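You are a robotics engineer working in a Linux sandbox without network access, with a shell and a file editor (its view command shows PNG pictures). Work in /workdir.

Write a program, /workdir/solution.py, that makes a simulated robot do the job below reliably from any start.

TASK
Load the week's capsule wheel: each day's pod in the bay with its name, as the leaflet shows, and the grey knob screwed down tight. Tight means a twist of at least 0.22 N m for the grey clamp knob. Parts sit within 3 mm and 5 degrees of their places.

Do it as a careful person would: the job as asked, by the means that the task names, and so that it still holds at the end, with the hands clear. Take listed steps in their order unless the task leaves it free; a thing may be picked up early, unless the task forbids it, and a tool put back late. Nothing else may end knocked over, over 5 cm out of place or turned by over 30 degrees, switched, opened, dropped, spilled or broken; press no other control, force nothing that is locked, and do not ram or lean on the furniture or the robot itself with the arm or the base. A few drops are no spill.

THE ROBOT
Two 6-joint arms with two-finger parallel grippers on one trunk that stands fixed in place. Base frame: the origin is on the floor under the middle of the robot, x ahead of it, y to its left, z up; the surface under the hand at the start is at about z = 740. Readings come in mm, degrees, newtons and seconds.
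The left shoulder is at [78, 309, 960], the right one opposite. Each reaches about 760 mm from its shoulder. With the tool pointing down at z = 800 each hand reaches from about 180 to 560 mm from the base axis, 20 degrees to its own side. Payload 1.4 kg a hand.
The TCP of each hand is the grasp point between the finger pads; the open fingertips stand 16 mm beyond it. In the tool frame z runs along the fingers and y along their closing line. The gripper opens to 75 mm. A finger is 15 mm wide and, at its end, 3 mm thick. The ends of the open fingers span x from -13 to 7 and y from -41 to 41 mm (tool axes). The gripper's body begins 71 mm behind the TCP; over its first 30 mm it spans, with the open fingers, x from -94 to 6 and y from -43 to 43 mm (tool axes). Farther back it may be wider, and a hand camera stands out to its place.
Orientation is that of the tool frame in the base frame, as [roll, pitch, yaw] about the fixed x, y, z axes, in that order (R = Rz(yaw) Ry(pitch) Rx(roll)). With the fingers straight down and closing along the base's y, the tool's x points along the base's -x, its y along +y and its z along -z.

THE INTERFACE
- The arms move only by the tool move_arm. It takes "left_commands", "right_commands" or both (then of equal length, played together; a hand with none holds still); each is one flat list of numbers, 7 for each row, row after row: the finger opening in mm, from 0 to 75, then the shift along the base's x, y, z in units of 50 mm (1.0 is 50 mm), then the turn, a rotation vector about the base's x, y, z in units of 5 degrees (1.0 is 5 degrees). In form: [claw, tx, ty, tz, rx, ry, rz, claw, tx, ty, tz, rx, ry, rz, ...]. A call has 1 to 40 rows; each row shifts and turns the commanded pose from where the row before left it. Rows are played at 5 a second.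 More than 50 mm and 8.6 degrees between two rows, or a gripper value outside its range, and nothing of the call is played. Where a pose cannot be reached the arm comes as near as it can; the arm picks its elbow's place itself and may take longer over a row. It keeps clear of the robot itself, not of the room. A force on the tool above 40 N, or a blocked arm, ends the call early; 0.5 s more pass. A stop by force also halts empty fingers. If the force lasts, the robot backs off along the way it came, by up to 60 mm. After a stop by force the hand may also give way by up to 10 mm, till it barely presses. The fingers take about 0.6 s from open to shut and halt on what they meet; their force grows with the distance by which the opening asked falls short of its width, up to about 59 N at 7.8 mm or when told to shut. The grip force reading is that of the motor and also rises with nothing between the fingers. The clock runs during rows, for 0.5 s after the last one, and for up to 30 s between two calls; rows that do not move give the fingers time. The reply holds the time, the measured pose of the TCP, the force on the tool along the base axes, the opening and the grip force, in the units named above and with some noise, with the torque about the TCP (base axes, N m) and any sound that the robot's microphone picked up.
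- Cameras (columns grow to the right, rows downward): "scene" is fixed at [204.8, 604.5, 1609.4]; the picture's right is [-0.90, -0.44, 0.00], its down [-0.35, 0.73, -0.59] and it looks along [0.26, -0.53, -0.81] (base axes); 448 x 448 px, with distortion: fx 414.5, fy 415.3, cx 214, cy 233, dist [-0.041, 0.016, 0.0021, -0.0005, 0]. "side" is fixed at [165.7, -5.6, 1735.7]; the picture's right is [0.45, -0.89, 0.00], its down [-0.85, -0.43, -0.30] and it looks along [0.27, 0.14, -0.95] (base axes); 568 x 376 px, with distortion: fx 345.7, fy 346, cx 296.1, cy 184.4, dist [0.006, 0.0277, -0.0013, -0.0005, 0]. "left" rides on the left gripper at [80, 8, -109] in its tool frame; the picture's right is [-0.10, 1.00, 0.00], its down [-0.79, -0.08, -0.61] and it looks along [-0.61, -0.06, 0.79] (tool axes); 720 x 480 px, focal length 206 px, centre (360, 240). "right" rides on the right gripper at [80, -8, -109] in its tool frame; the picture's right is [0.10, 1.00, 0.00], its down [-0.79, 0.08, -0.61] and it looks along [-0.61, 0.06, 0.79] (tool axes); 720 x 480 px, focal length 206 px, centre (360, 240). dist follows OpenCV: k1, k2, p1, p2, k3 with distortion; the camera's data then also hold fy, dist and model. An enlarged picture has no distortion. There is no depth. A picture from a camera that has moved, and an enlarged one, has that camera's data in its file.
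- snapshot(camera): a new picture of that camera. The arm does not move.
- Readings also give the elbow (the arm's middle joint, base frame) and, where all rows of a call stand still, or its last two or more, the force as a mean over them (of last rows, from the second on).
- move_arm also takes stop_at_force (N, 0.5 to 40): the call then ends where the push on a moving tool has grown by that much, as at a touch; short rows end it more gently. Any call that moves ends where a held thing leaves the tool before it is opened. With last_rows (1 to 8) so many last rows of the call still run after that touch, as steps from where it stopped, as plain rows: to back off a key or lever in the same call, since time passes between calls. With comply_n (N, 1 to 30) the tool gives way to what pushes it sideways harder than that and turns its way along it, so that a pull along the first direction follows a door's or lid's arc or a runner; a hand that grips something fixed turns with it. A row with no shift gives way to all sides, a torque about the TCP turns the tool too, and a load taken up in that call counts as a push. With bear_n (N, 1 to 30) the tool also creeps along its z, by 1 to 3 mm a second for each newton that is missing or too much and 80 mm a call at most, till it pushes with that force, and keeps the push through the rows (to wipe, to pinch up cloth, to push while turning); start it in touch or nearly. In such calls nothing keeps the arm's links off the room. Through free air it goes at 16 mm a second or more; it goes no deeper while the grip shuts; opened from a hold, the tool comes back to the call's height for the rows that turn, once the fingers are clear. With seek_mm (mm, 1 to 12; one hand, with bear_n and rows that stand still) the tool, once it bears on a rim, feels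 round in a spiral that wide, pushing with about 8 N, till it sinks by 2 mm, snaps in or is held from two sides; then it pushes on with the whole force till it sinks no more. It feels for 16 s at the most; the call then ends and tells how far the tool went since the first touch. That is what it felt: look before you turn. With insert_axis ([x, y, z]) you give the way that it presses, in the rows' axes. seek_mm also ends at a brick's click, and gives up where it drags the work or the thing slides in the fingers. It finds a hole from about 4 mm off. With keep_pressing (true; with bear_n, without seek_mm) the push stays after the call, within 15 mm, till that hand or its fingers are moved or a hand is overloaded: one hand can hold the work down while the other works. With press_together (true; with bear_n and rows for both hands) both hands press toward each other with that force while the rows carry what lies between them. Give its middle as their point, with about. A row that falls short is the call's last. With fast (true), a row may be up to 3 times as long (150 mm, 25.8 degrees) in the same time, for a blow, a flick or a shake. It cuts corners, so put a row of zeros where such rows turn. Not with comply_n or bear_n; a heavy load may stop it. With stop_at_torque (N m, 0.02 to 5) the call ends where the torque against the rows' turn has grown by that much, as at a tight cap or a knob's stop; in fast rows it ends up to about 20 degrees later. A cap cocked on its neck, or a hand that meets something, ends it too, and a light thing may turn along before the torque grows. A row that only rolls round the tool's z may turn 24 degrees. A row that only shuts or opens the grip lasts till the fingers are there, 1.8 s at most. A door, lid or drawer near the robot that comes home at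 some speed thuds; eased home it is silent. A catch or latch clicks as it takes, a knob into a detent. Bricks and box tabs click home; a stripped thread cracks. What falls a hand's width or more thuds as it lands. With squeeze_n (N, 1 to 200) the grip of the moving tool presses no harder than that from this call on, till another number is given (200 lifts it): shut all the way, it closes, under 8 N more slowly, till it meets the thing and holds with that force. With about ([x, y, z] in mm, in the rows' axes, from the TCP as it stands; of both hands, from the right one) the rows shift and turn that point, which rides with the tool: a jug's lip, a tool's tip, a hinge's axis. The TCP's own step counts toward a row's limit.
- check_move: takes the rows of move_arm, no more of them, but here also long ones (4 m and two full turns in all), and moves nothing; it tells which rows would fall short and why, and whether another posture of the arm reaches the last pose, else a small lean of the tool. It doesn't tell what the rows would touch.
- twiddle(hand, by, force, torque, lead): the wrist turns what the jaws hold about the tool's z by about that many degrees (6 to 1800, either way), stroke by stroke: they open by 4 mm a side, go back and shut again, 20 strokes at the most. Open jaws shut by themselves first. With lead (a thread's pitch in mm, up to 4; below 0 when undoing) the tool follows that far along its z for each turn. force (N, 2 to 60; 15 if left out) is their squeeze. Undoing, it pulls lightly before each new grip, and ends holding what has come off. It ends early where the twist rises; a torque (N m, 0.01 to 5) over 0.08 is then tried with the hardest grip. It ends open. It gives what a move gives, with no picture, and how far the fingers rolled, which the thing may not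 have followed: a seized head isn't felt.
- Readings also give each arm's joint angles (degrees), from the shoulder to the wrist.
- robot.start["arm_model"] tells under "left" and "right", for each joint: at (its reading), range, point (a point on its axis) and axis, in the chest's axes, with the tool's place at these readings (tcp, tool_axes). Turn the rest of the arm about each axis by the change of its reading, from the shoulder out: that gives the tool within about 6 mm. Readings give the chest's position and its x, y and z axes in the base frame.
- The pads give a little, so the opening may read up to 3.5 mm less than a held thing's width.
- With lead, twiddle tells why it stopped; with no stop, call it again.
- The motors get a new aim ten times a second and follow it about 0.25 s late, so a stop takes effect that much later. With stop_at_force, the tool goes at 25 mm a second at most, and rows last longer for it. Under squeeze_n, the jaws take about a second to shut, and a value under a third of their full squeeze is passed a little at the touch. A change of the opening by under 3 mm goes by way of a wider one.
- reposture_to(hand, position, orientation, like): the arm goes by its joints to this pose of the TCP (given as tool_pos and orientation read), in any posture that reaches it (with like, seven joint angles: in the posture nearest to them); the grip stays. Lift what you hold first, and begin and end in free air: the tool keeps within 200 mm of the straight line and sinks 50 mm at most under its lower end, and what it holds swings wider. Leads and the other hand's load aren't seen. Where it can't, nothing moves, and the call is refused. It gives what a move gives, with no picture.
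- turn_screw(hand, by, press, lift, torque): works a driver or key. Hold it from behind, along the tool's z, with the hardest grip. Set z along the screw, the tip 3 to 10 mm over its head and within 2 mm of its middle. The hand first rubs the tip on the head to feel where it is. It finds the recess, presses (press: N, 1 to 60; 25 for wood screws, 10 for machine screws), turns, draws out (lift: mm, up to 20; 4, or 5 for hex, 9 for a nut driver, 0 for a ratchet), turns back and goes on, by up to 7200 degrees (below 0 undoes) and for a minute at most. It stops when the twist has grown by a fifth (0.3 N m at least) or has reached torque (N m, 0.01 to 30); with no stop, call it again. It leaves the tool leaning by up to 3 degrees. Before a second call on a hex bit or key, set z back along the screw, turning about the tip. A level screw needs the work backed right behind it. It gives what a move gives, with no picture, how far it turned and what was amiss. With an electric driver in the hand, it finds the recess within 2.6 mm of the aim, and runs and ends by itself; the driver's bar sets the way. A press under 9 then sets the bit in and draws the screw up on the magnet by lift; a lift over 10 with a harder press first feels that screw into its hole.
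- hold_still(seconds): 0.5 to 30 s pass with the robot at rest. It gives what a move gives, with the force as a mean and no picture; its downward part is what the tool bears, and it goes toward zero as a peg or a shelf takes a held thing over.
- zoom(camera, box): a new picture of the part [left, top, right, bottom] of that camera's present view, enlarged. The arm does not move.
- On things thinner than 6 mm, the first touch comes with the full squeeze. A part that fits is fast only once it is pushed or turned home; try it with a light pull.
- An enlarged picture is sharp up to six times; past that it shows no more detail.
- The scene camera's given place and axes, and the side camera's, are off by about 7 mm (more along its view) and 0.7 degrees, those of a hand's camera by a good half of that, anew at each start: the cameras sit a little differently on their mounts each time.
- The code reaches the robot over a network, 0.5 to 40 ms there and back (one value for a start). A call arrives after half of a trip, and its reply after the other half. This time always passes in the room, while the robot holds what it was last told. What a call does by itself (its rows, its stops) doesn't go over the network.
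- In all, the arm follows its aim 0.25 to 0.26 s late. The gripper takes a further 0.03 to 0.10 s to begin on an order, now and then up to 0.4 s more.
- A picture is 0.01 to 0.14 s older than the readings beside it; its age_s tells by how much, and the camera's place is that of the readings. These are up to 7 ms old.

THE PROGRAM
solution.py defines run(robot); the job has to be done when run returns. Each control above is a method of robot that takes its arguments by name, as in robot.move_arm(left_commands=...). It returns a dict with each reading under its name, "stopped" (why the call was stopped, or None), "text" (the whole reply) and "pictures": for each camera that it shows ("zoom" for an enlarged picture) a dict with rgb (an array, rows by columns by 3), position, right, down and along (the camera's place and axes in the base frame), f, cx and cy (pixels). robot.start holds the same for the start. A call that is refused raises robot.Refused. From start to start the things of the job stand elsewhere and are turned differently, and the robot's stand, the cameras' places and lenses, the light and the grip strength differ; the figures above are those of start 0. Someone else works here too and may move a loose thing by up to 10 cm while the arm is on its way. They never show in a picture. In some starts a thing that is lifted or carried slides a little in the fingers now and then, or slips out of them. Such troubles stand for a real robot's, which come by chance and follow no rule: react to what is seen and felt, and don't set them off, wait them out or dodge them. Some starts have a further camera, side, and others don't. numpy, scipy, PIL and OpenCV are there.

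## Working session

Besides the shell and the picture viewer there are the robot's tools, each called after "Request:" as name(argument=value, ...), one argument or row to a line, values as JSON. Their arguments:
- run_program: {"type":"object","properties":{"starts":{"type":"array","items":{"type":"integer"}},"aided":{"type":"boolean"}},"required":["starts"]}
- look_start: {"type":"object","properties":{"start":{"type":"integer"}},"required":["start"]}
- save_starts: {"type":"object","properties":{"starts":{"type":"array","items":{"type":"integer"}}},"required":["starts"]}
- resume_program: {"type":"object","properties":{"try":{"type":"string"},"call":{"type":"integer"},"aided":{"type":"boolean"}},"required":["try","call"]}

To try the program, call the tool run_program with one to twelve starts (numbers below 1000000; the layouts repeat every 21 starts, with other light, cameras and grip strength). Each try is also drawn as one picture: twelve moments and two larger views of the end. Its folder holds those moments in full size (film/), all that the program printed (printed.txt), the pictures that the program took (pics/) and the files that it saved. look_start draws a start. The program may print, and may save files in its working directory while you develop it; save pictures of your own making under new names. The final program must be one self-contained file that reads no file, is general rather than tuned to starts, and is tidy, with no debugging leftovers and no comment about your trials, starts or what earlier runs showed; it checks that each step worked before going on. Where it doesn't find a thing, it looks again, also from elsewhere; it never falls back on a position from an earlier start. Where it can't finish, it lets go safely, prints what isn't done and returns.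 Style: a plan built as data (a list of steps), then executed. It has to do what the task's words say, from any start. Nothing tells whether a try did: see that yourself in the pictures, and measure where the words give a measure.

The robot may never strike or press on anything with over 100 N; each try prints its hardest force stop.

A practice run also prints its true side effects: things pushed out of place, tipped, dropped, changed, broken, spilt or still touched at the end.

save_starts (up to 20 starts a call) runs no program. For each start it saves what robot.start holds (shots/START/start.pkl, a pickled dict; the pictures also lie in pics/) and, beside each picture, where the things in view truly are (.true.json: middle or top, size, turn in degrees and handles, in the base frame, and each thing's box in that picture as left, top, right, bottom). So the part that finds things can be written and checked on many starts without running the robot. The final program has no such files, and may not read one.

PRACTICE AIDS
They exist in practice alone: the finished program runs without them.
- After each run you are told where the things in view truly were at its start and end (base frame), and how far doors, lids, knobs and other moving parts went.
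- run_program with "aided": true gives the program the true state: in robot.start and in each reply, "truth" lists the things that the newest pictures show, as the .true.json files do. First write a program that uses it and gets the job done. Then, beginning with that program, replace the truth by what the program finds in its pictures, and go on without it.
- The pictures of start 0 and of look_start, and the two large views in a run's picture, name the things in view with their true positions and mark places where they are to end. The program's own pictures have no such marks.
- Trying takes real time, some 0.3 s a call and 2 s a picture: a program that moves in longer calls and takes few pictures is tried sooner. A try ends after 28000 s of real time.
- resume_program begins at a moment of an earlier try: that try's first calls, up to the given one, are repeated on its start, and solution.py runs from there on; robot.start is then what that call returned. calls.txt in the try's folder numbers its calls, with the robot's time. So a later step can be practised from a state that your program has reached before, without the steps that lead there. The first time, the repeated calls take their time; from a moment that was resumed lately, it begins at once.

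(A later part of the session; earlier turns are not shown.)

```bash
cd /workdir; ls; wc -l src/*; cat build.sh; cat mk.py; cat ed.py
```

```text
build.sh
cal1.py
cal2.py
cal3.py
cal4.py
cal5.py
cal6.py
col1.py
dv.py
ed.py
exp
fit1.py
inhand.pkl
mk.py
mont.py
pics
rp.py
runs
shots
solution.py
src
src_024
src_025
src_old
start0
t1.py
t10.py
t11.py
t12.py
t13.py
t14.py
t15.py
t16.py
t17.py
t18.py
t19.py
t2.py
t20.py
t21.py
t22.py
t3.py
t4.py
t5.py
t6.py
t7.py
t8.py
t9.py
t_far.py
t_fr.py
t_kin.py
t_plan.py
t_rep.py
tab.py
v
   85 src/a_head.py
   64 src/b_kin.py
   47 src/c_solid.py
  170 src/e_track.py
  228 src/f_parts.py
  212 src/g_arm.py
  154 src/h_plan.py
  192 src/i_find.py
  143 src/j_scene.py
  242 src/k_job.py
  185 src/l_steps.py
   33 src/m_run.py
 1755 total
#!/bin/bash
cd /workdir; python mk.py a,b,c,e,f,g,h,i,j,k,l,m "$@" dev traces tail; python -c "import ast;ast.parse(open('solution.py').read())"
import sys
from dv import src
open('/workdir/solution.py','w').write(src(*sys.argv[1].split(','))+''.join(open(f'/workdir/exp/{f}.py').read() for f in sys.argv[2:]))
def sub(f,a,b):
    s=open(f).read(); assert s.count(a)==1,(f,a,s.count(a)); open(f,'w').write(s.replace(a,b))
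def cut(f,a,b,new):
    s=open(f).read(); i=s.index(a); j=s.index(b,i) if b else len(s); open(f,'w').write(s[:i]+new+s[j:])
A='src/g_arm.py'; H='src/h_plan.py'; J='src/j_scene.py'; K='src/k_job.py'; L='src/l_steps.py'; F='src/f_parts.py'; I='src/i_find.py'; M='src/m_run.py'; E='src/e_track.py'
```

```bash
cd /workdir; cat src/l_steps.py src/m_run.py
```

```text
# ---------------------------------------------------------------- the steps of the job

FIRM_TWIST = 0.34  # N m: the 0.22 asked for, plus what the joints' friction may add to the reading
PRESS = 26.0  # an aim this far below the knob presses on it with about 8 N
SWING_OPENING = 54.0


class Job(Worker):
    def __init__(self, robot):
        super().__init__(robot)
        self.calibrated, self.inspected, self.twist = [], False, 0.0

    def calibrate(self):
        """Let each arm find the wheel and see it from several postures."""
        for arm in self.arms:
            if arm in self.calibrated:
                continue
            self.make_way(arm)
            for lookout in self.LOOKOUTS:
                self.withdraw(arm, lookout, self.middle)
                if not arm.knows_mount:
                    arm.find_fingers(arm.snapshot())
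                if self.scene.find_wheel(arm) is not None:
                    break
            else:
                raise Setback("the wheel is nowhere to be seen")
            self.middle = inv(arm.base)[1, 3]
            for roll, distance in ((0, 200), (60, 160), (-60, 130)):
                if self.overlook(arm, roll, distance):
                    self.scene.see_wheel(arm)
            self.calibrated.append(arm)

    def fetch(self, part):
        """Get the part into a grip in which it can go to its goal, standing it down to change
        grips. Returns that goal, or None if the part turns out to be there already."""
        self.survey(part)
        for _ in range(10):
            if part.placed:
                return None
            transfer = self.plan(part) or self.plan_clearing(part)
            if not self.pick(transfer):
                continue
            onward = self.plan(transfer.part, home=transfer.part is part)
            if onward is None:
                raise Setback(f"there is no way to put the {transfer.part.name} down")
            if onward.final:
                return onward.target
            self.stand(onward.target)
            self.survey(part)
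        raise Setback(f"the {part.name} could not be brought to the wheel")

    def plan_clearing(self, part):
        """A transfer that takes a close neighbour out of the way."""
        for other in self.scene.parts:
            if other is not part and not other.placed and other.pose is not None \
                    and norm(other.pose[:3, 3] - part.pose[:3, 3]) < 120:
                transfer = self.plan(other, home=False)
                if transfer:
                    return transfer
        raise Setback(f"there is no way to take hold of the {part.name}")

    def seat(self, pod):
        self.inspected = False
        if pod.pose is pod.goal:
            self.review([pod])
        goal = None if pod.placed else self.fetch(pod)
        if goal is None:
            return
        arm = self.scene.held.arm
        self.fit_in(goal, WALL_TOP - BAY_FLOOR, within=1.2)
        self.release(PLACE_ROOM)
        pod.settle(goal)
        self.lookouts = collections.deque(self.LOOKOUTS)
        view = self.scene.see_wheel(arm)
        if view:
            self.scene.check_bays(arm, view, [pod for pod in self.scene.pods if pod.placed])

    def review(self, pods):
        """Look at these pods' bays from close by, and from other sides while one is not seen seated.
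        Returns whether all of them came into view."""
        unseen = set(pods)
        for roll, arm in itertools.product((0, 60, -60), sorted(self.arms, key=lambda arm: norm(arm.pose[:2, 3]))):
            doubtful = [pod for pod in pods if pod in unseen or not pod.placed]
            if doubtful and (view := self.overlook(arm, roll, 120) and self.scene.see_wheel(arm)):
                unseen -= set(self.scene.check_bays(arm, view, doubtful))
        return not unseen

    def inspect(self):
        """Before the knob covers them, see that every pod is down in its bay."""
        if not self.review(self.scene.pods):
            raise Setback("not every pod could be seen")
        self.inspected = True

    def mount(self):
        knob = self.scene.knob
        goal = self.fetch(knob)
        if goal is None:
            return
        held, arm = self.scene.held, self.scene.held.arm
        self.fit_in(shifted(goal, -Knob.LEAD_IN * UP), Knob.LEAD_IN, within=0.8)
        self.stroke(arm, held.grip, heading_of(goal), heading_of(goal) - FIRST_TURN, held.place[2, 3] - 7)
        self.release(PICK_ROOM)
        knob.settle(knob.pose)

    def stroke(self, arm, grip, start, end, height, **options):
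        """Swing a hand that is round the knob's hub about the stud, from one heading to another."""
        headings = np.linspace(start, end, int(abs(end - start) / 8) + 2)
        return arm.follow([arm.joints_for(T @ grip) for T in pose(height * UP, turn(2, headings))], 20, **options)

    def best_swing(self):
        """The arm and the grip that can swing farthest about the stud, with the first and last heading."""
        headings, obstacles, options = np.arange(-360, 361, 5), self.scene.obstacles(self.scene.knob), []
        for arm, slant in itertools.product(self.arms, range(-45, 46, 5)):
            grip = pointing((Knob.TOP - 3) * UP, 0, slant) @ pose(-PAD)
            tools = pose(POD_TOP * UP, turn(2, headings)) @ grip
            fine = np.minimum(arm.room(shifted(tools, -PRESS * UP)), arm.room(shifted(tools, 10 * UP))) > 8
            if fine.any():
                fine[fine] = clearance(tools[fine], gripper_cloud(SWING_OPENING, arm.mount), obstacles) > 3
            marks = np.flatnonzero(np.diff(np.r_[False, fine, False])).reshape(-1, 2)
            for first, last in headings[marks - (0, 1)]:
                span, middle = min(last - first, 150), (first + last) / 2
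                if span >= 40:
                    merit = span + 0.1 * (last - first) - 2 * abs(slant)
                    options.append((merit, arm, grip, middle + span / 2, middle - span / 2))
        if not options:
            raise Setback("neither hand can swing about the stud")
        return max(options, key=lambda option: option[0])[1:]

    def tighten(self):
        """Run the knob down stroke by stroke, with a new grip each time, till it is tight."""
        arm, grip, start, end = self.best_swing()
        at_start = lambda height: pose(height * UP, turn(2, start))
        self.make_way(arm)
        arm.claw = SWING_OPENING
        self.travel(arm, at_start(self.scene.knob.pose[2, 3] + 30) @ grip)
        careful = False
        for _ in range(int(4000 / (start - end))):
            height = self.knob_height(arm)
            if norm(gap(arm.pose, at_start(height) @ grip)[:3]) > 4:
                arm.approach(at_start(height) @ grip, 20 * UP)
            arm.stop_check(arm.set_claw(0))
            if abs(arm.width - 2 * Knob.HUB) > 4:
                raise Setback("the fingers did not close on the knob")
            taken = inv(at_start(height)) @ arm.pose
            if careful or height < POD_TOP + 0.8:
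                self.twist = self.careful_stroke(arm, taken, start, end, height)
                careful = False
            else:
                careful = bool(self.stroke(arm, taken, start, end, height - 8, stop_at_torque=0.3))
            arm.relax()
            arm.set_claw(SWING_OPENING)
            if self.twist >= FIRM_TWIST:
                arm.glide(shifted(arm.pose, HOVER * UP), 10)
                return
            reached = end + heading_of(arm.pose @ inv(pose(rotation=turn(2, end)) @ grip))
            arm.stop_check(self.stroke(arm, grip, reached, start, height + 1))
        raise Setback("the knob does not come tight")

    def knob_height(self, arm):
        """See that the knob is on the stud, and how high."""
        knob = self.scene.knob
        arm.doubt_wheel()
        self.need_wheel(arm)
        knob.placed = False
        self.relocate(arm, knob)
        if not knob.is_home(knob.pose, arm.camera):
            raise Setback("the knob is not on the stud")
        knob.settle(knob.pose)
        return knob.pose[2, 3]

    def careful_stroke(self, arm, grip, start, end, height):
        """Turn in short steps while pressing the wheel onto the board; returns the twist reached."""
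        headings, twists = np.arange(start, end - 1, -5), [0.0]
        for here, there in zip(headings, headings[1:]):
            arm.stop_check(self.stroke(arm, grip, here, there, height - PRESS))
            twists.append(arm.reading("moment")[2])
            if min(twists[-2:]) > 1.25 * FIRM_TWIST or min(twists[-4:]) > FIRM_TWIST:
                return min(twists[-2:])
        return 0.0

    def clear(self):
        for arm in sorted(self.arms, key=lambda arm: norm(arm.pose[:2, 3])):
            self.withdraw(arm, self.PARKING)


# ---------------------------------------------------------------- the plan

Step = collections.namedtuple("Step", "name action done")
ATTEMPTS = 7  # for each step


def make_plan(job):
    scene = job.scene
    return [
        Step("find the wheel", job.calibrate, lambda: len(job.calibrated) == len(job.arms)),
        *(Step(f"put the {pod.name} in its bay", functools.partial(job.seat, pod), lambda pod=pod: pod.placed)
          for pod in scene.pods),
        Step("check the pods", job.inspect, lambda: job.inspected),
        Step("set the knob on the stud", job.mount, lambda: scene.knob.placed),
        Step("screw the knob down tight", job.tighten, lambda: job.twist >= FIRM_TWIST),
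    ]


def run(robot):
    """Always works on the first step that is not done, so that one which came undone is done again."""
    job = Job(robot)
    plan, attempts = make_plan(job), collections.Counter()
    while (step := next((step for step in plan if not step.done()), None)) and attempts[step.name] < ATTEMPTS:
        attempts[step.name] += 1
        try:
            step.action()
        except (Setback, robot.Refused) as trouble:
            print(f"Setback in '{step.name}': {trouble}")
            job.recover()
    with contextlib.suppress(Setback):
        job.clear()
    undone = [step.name for step in plan if not step.done()]
    print("Not done: " + "; ".join(undone) if undone else "The wheel is loaded and the knob is tight.")
```

```bash
cd /workdir; cat src/k_job.py
```

```text
# ---------------------------------------------------------------- handling the parts

DOWN = np.diag([-1.0, 1.0, -1.0])


def pointing(position, heading, slant, roll=0.0):
    """The tool slanted from straight down toward the heading; unrolled, its camera is underneath."""
    return pose(position, turn(2, heading) @ turn(1, -slant) @ DOWN @ turn(2, roll))


class Worker:
    """Moves the two arms about the scene: to look, to pick, and to put down."""

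    LOOKOUTS = ((310, 200, 1040, 27), (330, 340, 1030, 20), (370, 170, 1000, 20), (260, 260, 1010, 12))
    PARKING = (280, 450, 1020, 20)  # each: ahead, to the arm's own side, height and slant

    def __init__(self, robot):
        self.arms, self.scene = [Arm(robot, side) for side in ("left", "right")], Scene()
        self.middle = 0.0  # how far to the left the work lies
        self.lookouts = collections.deque(self.LOOKOUTS)

    def travel(self, arm, T):
        """Swing the hand over to T, raised as far as needed to pass everything."""
        held = self.scene.held if self.scene.held and self.scene.held.arm is arm else None
        cloud = gripper_cloud(max(arm.width, arm.claw), arm.mount)
        if held:
            cloud = np.r_[cloud, apply(inv(held.grip), held.part.cloud)]
        obstacles = self.scene.obstacles(held and held.part)
        start, goal = arm.joints, arm.joints_for(T)

        def raised(lift):
            return np.clip(np.array([start, goal]) + (0, -lift, 0, lift, 0, 0), *arm.linkage.limits.T)

        def cost(lift):
            over = np.linspace(*raised(lift), 16)
            path = np.r_[np.linspace(start, over[0], 3), over, np.linspace(over[-1], goal, 3)]
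            free = clearance(np.array([arm.truly(q, arm.errors) for q in path]), cloud, obstacles)
            return (np.maximum(25 - free, 0) ** 2).sum() + 10 * lift

        lift = min((0, 2, 4, 7, 11, 16, 22), key=cost)
        arm.stop_check(arm.follow([*raised(lift), goal], 30 if held else 38, still=2))
        arm.trim()

    def withdraw(self, arm, post, middle=0.0):
        ahead, aside, height, slant = post
        T = arm.base @ pointing((ahead, middle + (aside if arm.side == "left" else -aside), height), 0, slant)
        if norm(gap(arm.pose, T)) > 50 and arm.room(T) > 0:
            self.travel(arm, T)

    def make_way(self, arm):
        for other in self.arms:
            if other is not arm:
                self.withdraw(other, self.PARKING)

    def take_lookouts(self, lookout):
        for arm in sorted(self.arms, key=lambda arm: norm(arm.pose[:2, 3])):
            arm.claw = NARROW
            self.withdraw(arm, lookout, self.middle)

    def nearest_first(self, spot):
        return sorted(self.arms, key=lambda arm: norm(apply(arm.base, arm.linkage.base) - spot))

    def overlook(self, arm, roll, distance, spot=20 * UP):
        """Point the hand at a spot, by default the wheel, as steeply as the arm allows; False if it can't."""
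        heading = np.degrees(np.arctan2(*(spot - apply(arm.base, arm.linkage.base))[1::-1]))
        for slant in range(20, 60, 5):
            T = pointing(spot, heading, slant, roll) @ pose(-distance * UP)
            if arm.room(T) > 6:
                self.make_way(arm)
                self.travel(arm, T)
                return True
        return False

    def survey(self, wanted):
        """Find the wheel and all loose parts anew. If the wanted one is not seen, look from
        elsewhere; if it is seen poorly, look from closer."""
        scene = self.scene
        for part in scene.parts:
            part.certainty = 0.0
        for lookout in self.lookouts:
            self.take_lookouts(lookout)
            arms = [arm for arm in self.arms if self.get_bearings(arm)]
            scene.search(arms, [part for part in scene.parts if not part.placed])
            if wanted.certainty:
                break
        else:
            raise Setback(f"the {wanted.name} is nowhere to be seen")
        for arm in self.nearest_first(wanted.pose[:3, 3]):
            if wanted.certainty < 1 and not wanted.placed and self.overlook(arm, 0, 130, wanted.pose[:3, 3]):
                scene.search([arm], [wanted])

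    def get_bearings(self, arm):
        view = self.scene.see_wheel(arm)
        if view:
            if not self.scene.knob.placed:
                self.scene.check_bays(arm, view, [pod for pod in self.scene.pods if pod.placed])
            return True
        moved = self.scene.find_wheel(arm)
        if moved is not None and arm is self.arms[0]:
            self.scene.board = inv(moved) @ self.scene.board
        return moved is not None

    # Picking and putting down

    def plan(self, part, home=True):
        return Planner(self.arms, self.scene, part, self.scene.held).next_transfer(home)

    def pick(self, transfer):
        """Take hold of a part and lift it; returns False if it no longer lies as was planned."""
        arm, part = transfer.arm, transfer.part
        self.make_way(arm)
        arm.claw = opening_for(transfer.width, PICK_ROOM)
        tool = transfer.tool_for(part.pose)
        self.travel(arm, shifted(tool, HOVER * way_in(tool)))
        self.scene.see_wheel(arm)
        if self.relocate(arm, part) > 15 or arm.room(transfer.tool_for(part.pose)) < -2:
            return False
        part.bad_picks.append(transfer)
        correction = np.zeros(6)
        for attempt in range(5):
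            tool = transfer.tool_for(part.pose)
            arm.approach(nudged(tool, correction), 25 * way_in(tool))
            correction += 0.7 * np.clip(gap(arm.pose, tool), -4, 4)
            self.recheck(arm, part)
            miss = gap(transfer.grip, inv(part.pose) @ arm.pose)
            if norm(miss[:3]) < 3.5 + 0.7 * attempt and norm(miss[3:]) < 5:
                break
        else:
            raise Setback(f"the fingers did not get round the {part.name}")
        arm.stop_check(arm.set_claw(0))
        if abs(arm.width - transfer.width + 0.5) > 4:
            raise Setback(f"the fingers did not close on the {part.name}")
        self.scene.held = transfer
        transfer.grip = inv(part.pose) @ arm.pose
        arm.stop_check(arm.glide(shifted(arm.pose, HOVER * UP)))
        self.see_held()
        part.bad_picks.pop()
        return True

    def relocate(self, arm, part):
        """Measure a part from close by; returns how far it is from where it was thought to be."""
        seen = self.scene.measure(arm, part, part.pose[:3, 3], part.pose)
        T = seen and (seen.pose if seen.pose[:3, 2] @ part.pose[:3, 2] > 0 else seen.pose @ FLIP)
        if seen is None or (norm(gap(part.pose, T)) > 25 and (seen.share < 0.85 or seen.count < 70)):
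            raise Setback(f"the {part.name} is not where it was")
        change, part.pose = norm(gap(part.pose, T)), T
        return change

    def recheck(self, arm, part):
        """With the fingers round a part the camera may be level with it, and then misjudges its
        distance and its tilt; those are taken in only a little."""
        before = part.pose
        self.relocate(arm, part)
        change, sight = gap(before, part.pose), unit((before - arm.camera)[:3, 3])
        change[:3] += (2 * np.tanh(change[:3] @ sight / 4) - change[:3] @ sight) * sight
        part.pose = nudged(before, change * (1, 1, 1, 0.2, 0.2, 0.7))

    def see_held(self):
        """Measure how the part sits in the fingers."""
        held = self.scene.held
        T = self.scene.measure_held() if held.arm.width > 15 else None
        if T is None:
            raise Setback(f"the {held.part.name} has slipped")
        held.part.pose, held.grip = T, inv(T) @ held.arm.pose

    def release(self, room):
        """Open the fingers, and take them up and away."""
        held, arm = self.scene.held, self.scene.held.arm
        held.part.pose, self.scene.held = held.place, None
        arm.set_claw(opening_for(held.width, room))
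        arm.stop_check(arm.glide(shifted(arm.pose, HOVER * way_in(arm.pose)), 10))

    def stand(self, target):
        held, arm = self.scene.held, self.scene.held.arm
        self.travel(arm, shifted(held.tool_for(target), 30 * UP))
        self.scene.see_wheel(arm)
        self.see_held()
        arm.stop_check(arm.glide(shifted(held.tool_for(target), -2 * UP), 6))
        self.release(PICK_ROOM)
        held.part.bad_picks.clear()

    def need_wheel(self, arm):
        if not self.scene.see_wheel(arm):
            raise Setback("the wheel is not where it was")

    def line_up(self, target, rise, within):
        """Lower the held part to the target again and again, till it arrives close enough to it."""
        held, arm, correction = self.scene.held, self.scene.held.arm, np.zeros(6)
        for attempt in range(8):
            tool = held.tool_for(target)
            arm.approach(nudged(tool, correction), rise * UP)
            correction += 0.7 * gap(arm.pose, tool)
            self.need_wheel(arm)
            miss = gap(held.place, target)
            if norm(miss[:2]) < within * (1 + attempt / 12) and norm(miss[3:]) < 2.5:
                return
        raise Setback(f"the {held.part.name} could not be lined up")

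    def fit_in(self, target, depth, within):
        """Carry the held part over its place, which is that deep, and sink it in. The distance from the
        camera is the least certain, and a part that touches skids away from the camera, so the aim
        is a little short, and varies from try to try."""
        held, arm = self.scene.held, self.scene.held.arm
        held.part.bad_fits.append(held)
        height = lambda: held.place[2, 3] - target[2, 3]
        self.travel(arm, shifted(held.tool_for(target), (depth + 30) * UP))
        for bias in (-0.5, -1.3, 0, 1, -2):
            self.need_wheel(arm)
            self.see_held()
            sight = unit((held.place - arm.camera)[:3, 3] * (1, 1, 0))
            self.line_up(shifted(target, (depth + 4) * UP + bias * within * sight), 26, within)
            for aim, expected in ((depth - 5.5, depth - 1), (-5, 2.5)):
                arm.stop_check(arm.shift((aim - height()) * UP, 4))
                self.scene.see_wheel(arm)
                if height() > expected:
                    break
            else:
                return
            arm.stop_check(arm.shift((depth + 33 - height()) * UP))
        raise Setback(f"the {held.part.name} does not go in")

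    def recover(self):
        """Put down what is held, on a free spot if possible, and get the hands clear."""
        held = self.scene.held
        self.lookouts.rotate(-1)
        if held and held.arm.width > 15:
            with contextlib.suppress(Setback):
                held.arm.glide(shifted(held.arm.pose, max(75 - held.place[2, 3], 0) * UP))
                aside = self.plan(held.part, home=False)
                if aside:
                    self.stand(aside.target)
        if self.scene.held:
            if held.arm.width > 15:
                held.arm.glide(shifted(held.arm.pose, -max(held.place[2, 3] - 10, 0) * UP), 6, stop_at_force=15)
            held.part.pose, self.scene.held = None, None
        for arm in self.arms:
            if arm.claw == 0:
                arm.set_claw(opening_for(arm.width, PLACE_ROOM + 2))
            if arm.pose[2, 3] < 70:
                arm.glide(shifted(arm.pose, HOVER * way_in(arm.pose)), 10)
```

```bash
cd /workdir; cat src/a_head.py src/b_kin.py src/c_solid.py src/g_arm.py
```

```text
import collections
import contextlib
import functools
import itertools

import cv2
import numpy as np
from scipy.ndimage import gaussian_filter1d, map_coordinates
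from scipy.optimize import least_squares
from scipy.spatial import ConvexHull
from scipy.spatial.transform import Rotation


# ---------------------------------------------------------------- poses (4 x 4, mm, degrees)

def turn(axis, degrees):
    """Rotation matrices about a coordinate axis (0, 1 or 2), for one angle or an array."""
    angle = np.radians(np.asarray(degrees, float))
    i, j = (axis + 1) % 3, (axis + 2) % 3
    out = np.zeros(angle.shape + (3, 3))
    out[..., axis, axis] = 1
    out[..., i, i] = out[..., j, j] = np.cos(angle)
    out[..., j, i] = np.sin(angle)
    out[..., i, j] = -np.sin(angle)
    return out


def pose(position=(0, 0, 0), rotation=np.eye(3)):
    position = np.asarray(position, float)
    out = np.zeros(np.broadcast_shapes(position.shape[:-1], rotation.shape[:-2]) + (4, 4))
    out[..., :3, :3], out[..., :3, 3], out[..., 3, 3] = rotation, position, 1
    return out


def inv(T):
    back = np.swapaxes(T[..., :3, :3], -1, -2)
    return pose(-(back @ T[..., :3, 3:])[..., 0], back)


def apply(T, points):
    return np.asarray(points, float) @ np.swapaxes(T[..., :3, :3], -1, -2) + (
        T[:3, 3] if T.ndim == 2 else T[..., None, :3, 3])


def shifted(T, shift):
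    out = np.array(T)
    out[..., :3, 3] += shift
    return out


def spin(vector):
    return Rotation.from_rotvec(vector, degrees=True).as_matrix()


def gap(a, b):
    """The shift and the rotation vector that take pose a to pose b, as six numbers."""
    twist = Rotation.from_matrix(b[:3, :3] @ a[:3, :3].T).as_rotvec(degrees=True)
    return np.r_[b[:3, 3] - a[:3, 3], twist]


def nudged(T, step):
    """Pose T after the six-number step (see gap)."""
    return pose(T[:3, 3] + step[:3], spin(step[3:]) @ T[:3, :3])


def motion(step):
    return nudged(np.eye(4), step)


def norm(vector):
    return np.linalg.norm(vector, axis=-1)


def unit(vector):
    return vector / np.maximum(norm(vector), 1e-9)[..., None]


def tilt_of(T):
    return np.degrees(np.arccos(np.clip(T[..., 2, 2], -1, 1)))


def heading_of(T):
    return np.degrees(np.arctan2(T[..., 1, 0], T[..., 0, 0]))


# ---------------------------------------------------------------- the arm's kinematics

class Linkage:
    """Joints: heading, shoulder, elbow, wrist pitch, wrist swing and roll."""

    def __init__(self, model, chest):
        point, at = np.array(model["point"]), np.array(model["at"])
        axis, tool_axes = np.array(model["axis"]), np.array(model["tool_axes"])
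        self.base = np.r_[point[0, :2], point[1, 2]] + chest
        self.offset = norm(point[1, :2] - point[0, :2])
        self.upper, self.fore = norm(point[3] - point[1]), norm(point[4] - point[3])
        bend = np.arccos((point[3] - point[1]) @ (point[4] - point[3]) / self.upper / self.fore)
        self.crank = at[3] - np.degrees(bend)
        wrist = point[5] + axis[5] * ((point[6] - point[5]) @ axis[5])
        self.neck = norm(wrist - point[4])
        self.tool = tool_axes @ (np.array(model["tcp"]) - wrist)
        limits = np.array(model["range"])[[0, 1, 3, 4, 5, 6]]
        limits[0] = -110, 110
        limits[4] -= limits[4].mean()
        self.limits = limits

    def frames(self, q):
        """The shoulder, elbow, wrist pitch and wrist centre points, and the tool's pose."""
        q = np.asarray(q, float)
        heading = turn(2, q[..., 0])
        pitch = q[..., 1] + q[..., 2] + q[..., 3]
        points = [self.base + self.offset * heading[..., 0]]
        for length, angle in ((self.upper, q[..., 1]), (self.fore, q[..., 1] + q[..., 2] - self.crank),
                              (self.neck, pitch)):
            points.append(points[-1] + length * (heading @ turn(1, angle))[..., 2])
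        rotation = heading @ turn(1, pitch) @ turn(0, q[..., 4]) @ turn(2, q[..., 5])
        return points, pose(points[-1] + rotation @ self.tool, rotation)

    def forward(self, q):
        return self.frames(q)[1]

    def levers(self, q):
        """The lever of the hand's weight about each joint, in units of 100 mm."""
        heights = apply(self.forward(q + np.r_[np.zeros((1, 6)), np.eye(6)]), [(-40, 0, -110)])[:, 0, 2]
        return np.degrees(heights[0] - heights[1:]) / 100

    def inverse(self, T, zero=0.0, least_bend=0.0):
        """Joint angles for tool poses, and the room that is left: in degrees to the joints' limits,
        or in mm to a nearly straight arm."""
        wrist = T[..., :3, 3] - T[..., :3, :3] @ self.tool - self.base
        heading = np.degrees(np.arctan2(wrist[..., 1], wrist[..., 0]))
        M = turn(2, -heading) @ T[..., :3, :3]
        pitch = np.arctan2(M[..., 0, 2], M[..., 2, 2]) % (2 * np.pi)
        swing = -np.arcsin(np.clip(M[..., 1, 2], -1, 1))
        roll = np.arctan2(M[..., 1, 0], M[..., 1, 1])
        out = norm(wrist[..., :2]) - self.offset - self.neck * np.sin(pitch)
        up = wrist[..., 2] - self.neck * np.cos(pitch)
        span = np.hypot(out, up)
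        cosine = (span ** 2 - self.upper ** 2 - self.fore ** 2) / (2 * self.upper * self.fore)
        bend = np.arccos(np.clip(cosine, -1, np.cos(np.radians(least_bend))))
        shoulder = np.arctan2(out, up) - np.arctan2(self.fore * np.sin(bend),
                                                    self.upper + self.fore * np.cos(bend))
        elbow = bend + np.radians(self.crank)
        q = np.degrees(np.stack([np.radians(heading), shoulder, elbow, pitch - shoulder - elbow,
                                 swing, roll], -1)) - zero
        room = np.minimum(q - self.limits[:, 0], self.limits[:, 1] - q).min(-1)
        return q, np.minimum(room, self.upper + self.fore - span - 2)


# ---------------------------------------------------------------- convex solids

class Solid:
    """A convex body, given by its corners and the planes of its faces."""

    def __init__(self, corners, planes=None):
        self.corners = np.asarray(corners, float)
        if planes is None:
            planes = np.unique(ConvexHull(self.corners).equations.round(5), axis=0)
        self.planes = planes

    def moved(self, T):
        return Solid(apply(T, self.corners), self.planes @ inv(T))

    def distance(self, points):
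        """How far points lie outside the body (a lower bound); below zero inside it."""
        return (points @ self.planes[:, :3].T + self.planes[:, 3]).max(-1)

    def hides(self, eye, points, margin=0.0):
        """Whether the body, grown by the margin, lies between the eye and each point."""
        height = self.planes[:, :3] @ eye + self.planes[:, 3] - margin
        rate = (points - eye) @ self.planes[:, :3].T
        crossing = -height / np.where(np.abs(rate) < 1e-9, 1e-9, rate)
        enter = np.where(rate < 0, crossing, 0).max(-1)
        return enter < np.minimum(np.where(rate >= 0, crossing, 1).min(-1), 1)


def ring(radius, z, count, phase=0.0):
    angle = np.radians(phase + 360 * np.arange(count) / count)
    return np.c_[radius * np.cos(angle), radius * np.sin(angle), np.full(count, float(z))]


def cylinder(radius, low, high, count=16):
    return Solid(np.r_[ring(radius, low, count), ring(radius, high, count)])


def box(low, high):
    return Solid(list(itertools.product(*zip(low, high))))


def along(start, end, spacing, inset=0.0):
    """Evenly spaced points on a segment, kept the inset away from its ends."""
    length = norm(end - start)
    steps = np.linspace(inset, length - inset, max(2, int((length - 2 * inset) / spacing) + 1))
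    return start + steps[:, None] * (end - start) / length


# ---------------------------------------------------------------- an arm with its camera

class Setback(Exception):
    """A step did not work out; the job looks again and starts that part anew."""


class Arm:
    """The joints' readings are off by degrees, so every look at the wheel refines a model of
    those errors (a Kalman filter). The poses that go in and out are true ones, in the world."""

    BASE, ZERO, SAG, TOOL, SLACK = (slice(6 * i, 6 * i + 6) for i in range(5))
    DOUBT = np.array([(40, 40, 12, 0.3, 0.3, 6), (1.5,) * 6, (0, 0.1, 0.1, 0.25, 0.2, 0),
                      (1.5, 1.5, 1.5, 0.5, 0.5, 0.5), (0.15, 0.06, 0.08, 0.1, 0.12, 0.1)]).ravel()
    USUAL_SAG = (0, 0.15, 0.15, 0.45, 0.3, 0)
    DRAG = np.array([0.14, 0.35, 0.3, 0.25, 0.25, 0.22])  # how far a moving joint trails its aim

    def __init__(self, robot, side):
        self.robot, self.side, self.reply = robot, side, robot.start
        self.linkage = Linkage(robot.start["arm_model"][side], np.array(robot.start["chest position"]))
        self.wide = View(robot.start["pictures"][side])
        self.mount = inv(self.read) @ self.wide.stated
        self.aim, self.lead, self.claw = self.read, np.zeros(6), WIDE
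        self.base = pose((TABLE - TABLE_HEIGHT) * UP)
        self.errors, self.doubt = np.zeros(30), np.diag(self.DOUBT ** 2)
        self.errors[self.SAG] = self.USUAL_SAG
        self.last_looked = self.joints
        self.white, self.knows_mount = np.ones(3), False
        self.find_fingers(self.wide)

    def reading(self, name):
        return np.asarray(self.reply[f"{self.side}_{name}"], float)

    @property
    def read(self):
        rotation = Rotation.from_euler("xyz", self.reading("orientation"), degrees=True)
        return pose(self.reading("tool_pos"), rotation.as_matrix())

    @property
    def joints(self):
        return self.linkage.inverse(self.read)[0]

    @property
    def width(self):
        return float(self.reading("grip_width"))

    @property
    def pose(self):
        return self.truly(self.joints, self.errors)

    @property
    def camera(self):
        return self.pose @ self.mount

    # The model of the errors

    def slack_left(self, q):
        return np.exp(-np.abs(q - self.last_looked) / 8)

    def bend(self, q, errors):
        return errors[self.ZERO] + errors[self.SAG] * self.linkage.levers(q) + errors[self.SLACK] * self.slack_left(q)

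    def truly(self, q, errors):
        tool = self.linkage.forward(q + self.bend(q, errors))
        return motion(errors[self.BASE]) @ self.base @ tool @ motion(errors[self.TOOL])

    def own(self, T):
        return inv(motion(self.errors[self.BASE]) @ self.base) @ T @ inv(motion(self.errors[self.TOOL]))

    def room(self, T):
        return self.linkage.inverse(self.own(T), self.errors[self.ZERO])[1]

    def joints_for(self, T):
        """What to command for a pose. A straight arm is erratic, so it rather falls short."""
        q = true = self.linkage.inverse(self.own(T))[0]
        for _ in range(3):
            q = true - self.bend(q, self.errors)
        return self.linkage.inverse(self.linkage.forward(q), least_bend=9)[0]

    def rebase(self, wheel):
        """Start anew from a wheel that was found at this pose in what was the world so far."""
        self.base = inv(wheel) @ motion(self.errors[self.BASE]) @ self.base
        self.errors[self.BASE] = 0
        self.doubt_wheel((40, 40, 0, 0, 0, 6))

    def doubt_wheel(self, miss=(1, 1, 0, 0, 0, 2)):
        """Allow for the wheel having slid on the board by about that much."""
        self.doubt[self.BASE, self.BASE] += np.diag(np.square(miss) * (1, 1, 0, 0, 0, 1))

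    def learn(self, wheel):
        """Take in a fit of the wheel, made from where the arm stands now."""
        q, kept = self.joints, np.ones(30)
        kept[self.SLACK] = self.slack_left(q)
        self.last_looked, self.errors = q, self.errors * kept
        self.doubt = self.doubt * np.outer(kept, kept) + np.diag((1 - kept ** 2) * self.DOUBT ** 2)
        self.doubt[self.SLACK, self.SLACK] += 0.05 ** 2 * np.eye(6)
        noise = wheel.covariance + np.diag(np.square([0.1, 0.1, 0.2, 0.08, 0.08, 0.05]))
        miss_of = lambda errors: gap(np.eye(4), self.truly(q, errors) @ self.mount @ wheel.pose)
        errors = self.errors
        for _ in range(3):
            miss = miss_of(errors)
            jacobian = np.array([miss_of(errors + 0.01 * step) - miss for step in np.eye(30)]).T / 0.01
            expected = jacobian @ self.doubt @ jacobian.T + noise
            if errors is self.errors and miss @ np.linalg.solve(expected, miss) > 30:
                self.doubt_wheel(miss)
            gain = self.doubt @ jacobian.T @ np.linalg.inv(jacobian @ self.doubt @ jacobian.T + noise)
            errors = self.errors - gain @ (miss + jacobian @ (self.errors - errors))
        self.errors, self.doubt = errors, self.doubt - gain @ jacobian @ self.doubt

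    # Moving

    def play(self, aims, still=1, **options):
        """Command these poses, one a row; returns why the arm stopped early, if it did."""
        aims = [*aims, *[aims[-1] if len(aims) else self.aim] * still]
        for first in range(0, len(aims), 40):
            chunk = aims[first:first + 40]
            steps = np.array([gap(a, b) for a, b in zip([self.aim, *chunk], chunk)])
            rows = np.c_[np.full(len(chunk), self.claw), steps[:, :3] / 50, steps[:, 3:] / 5]
            self.reply = self.robot.move_arm(**{f"{self.side}_commands": rows.ravel().tolist()}, **options)
            why = self.reply["stopped"] or ("out of reach" in self.reply["text"] and "the hand fell short")
            if why:
                self.aim, self.lead = self.read, np.zeros(6)
                return why
            self.aim = chunk[-1]

    @property
    def course(self):
        """Where the joints would stand with nothing in the way."""
        return self.linkage.inverse(self.aim)[0] - self.lead

    def follow(self, path, stride, **options):
        """Go through the joint angles of a path, by at most the stride (mm) a row, easing in and out.
        The aim leads each joint by what its friction takes."""
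        path = np.array([self.course, *np.clip(path, *self.linkage.limits.T + [[0.5], [-0.5]])])
        fine = np.concatenate([np.linspace(a, b, 20, endpoint=False) for a, b in zip(path, path[1:])] + [path[-1:]])
        poses = self.linkage.forward(fine)
        steps = np.array([gap(a, b) for a, b in zip(poses, poses[1:])])
        rows = np.r_[0, np.cumsum(np.maximum(norm(steps[:, :3]) / stride, norm(steps[:, 3:]) / min(stride, 7.0)))]
        count = int(np.ceil(rows[-1])) + (rows[-1] > 1.5) + (rows[-1] == 0)
        pace = np.ones(count)
        pace[[0, -1]] = 0.5
        marks = rows[-1] * np.r_[0, np.cumsum(pace)] / pace.sum()
        courses, aims = np.stack([np.interp(marks, rows, q) for q in fine.T], -1), []
        for before, q in zip(courses, courses[1:]):
            self.lead = np.clip(self.lead + 1.5 * (q - before), -self.DRAG, self.DRAG)
            aims.append(self.linkage.forward(q + self.lead))
        return self.play(aims, **options)

    def trim(self):
        """The rows are relative, so the robot's aim drifts from ours; call this at rest in free air."""
        drift = gap(self.linkage.forward(self.course), self.read)
        self.aim = nudged(self.aim, drift if norm(drift) > 20 else 0.25 * drift)

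    def glide(self, T, stride=15.0, **options):
        """Take the tool to T along a straight line."""
        start = self.truly(self.course, self.errors)
        whole = gap(start, T)
        count = int(max(norm(whole[:3]) / 15, norm(whole[3:]) / 10)) + 1
        return self.follow([self.joints_for(nudged(start, whole * i / count)) for i in range(1, count + 1)], stride, **options)

    def shift(self, step, stride=10.0, **options):
        """Move the aim by a shift in the world's axes."""
        return self.glide(shifted(self.truly(self.course, self.errors), step), stride, **options)

    def approach(self, T, offset):
        """Come to T from T shifted by the offset, every joint from one side, so that friction
        leaves much the same error each time."""
        start, goal = self.joints_for(shifted(T, offset)), self.joints_for(T)
        run_up = start - 4 * self.DRAG * (np.abs(goal - start) < 1.2)
        rise = max(T[2, 3] + offset[2] - self.pose[2, 3], 0) / offset[2]
        self.stop_check(self.follow([self.joints_for(shifted(self.pose, rise * offset)), run_up], 12, still=0))
        self.stop_check(self.follow([start, goal], 5))

    def stop_check(self, why):
        if why:
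            raise Setback(why)

    def relax(self):
        """Stop pushing on whatever the hand touches."""
        self.follow([self.joints], 12)

    def set_claw(self, opening, **options):
        self.claw = float(opening)
        return self.play([], **options)

    # Looking

    def blockers(self):
        """The hand's own parts in its camera's frame, each with a margin."""
        return [(solid.moved(inv(self.mount)), 2.0) for solid in (*finger_solids(self.width), HOUSING)]

    def snapshot(self):
        return View(self.robot.snapshot(camera=self.side)["pictures"][self.side])

    def zoom(self, points):
        """An enlarged picture that holds these points of the world."""
        pixels = np.clip(self.wide.pixels(apply(inv(self.camera), points)), 0, self.wide.size)
        low, high = pixels.min(0), pixels.max(0)
        half = self.wide.size * np.clip(((high - low) / self.wide.size).max(), 1 / 6, 1) / 2
        middle = np.clip((low + high) / 2, half, self.wide.size - half)
        reply = self.robot.zoom(camera=self.side, box=np.r_[middle - half, middle + half].tolist())
        return View(reply["pictures"]["zoom"])

    def find_fingers(self, view):
        """Learn where the camera sits on the hand, from how it sees the open fingers."""
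        edges, guess = finger_edges(self.width), inv(self.mount)
        shifts = np.array(list(itertools.product(range(-12, 13, 2), range(-8, 9), range(-12, 13, 2))), float)
        fit = fit_edges(view, best_shift(view, guess, edges, shifts, 1.0), lambda eye: edges, [],
                        known_within((8, 8, 8, 0.4, 0.4, 0.4)), (3, 2, 1.5, 1))
        if fit.share > 0.6:
            self.mount, self.knows_mount = inv(fit.pose), True
```

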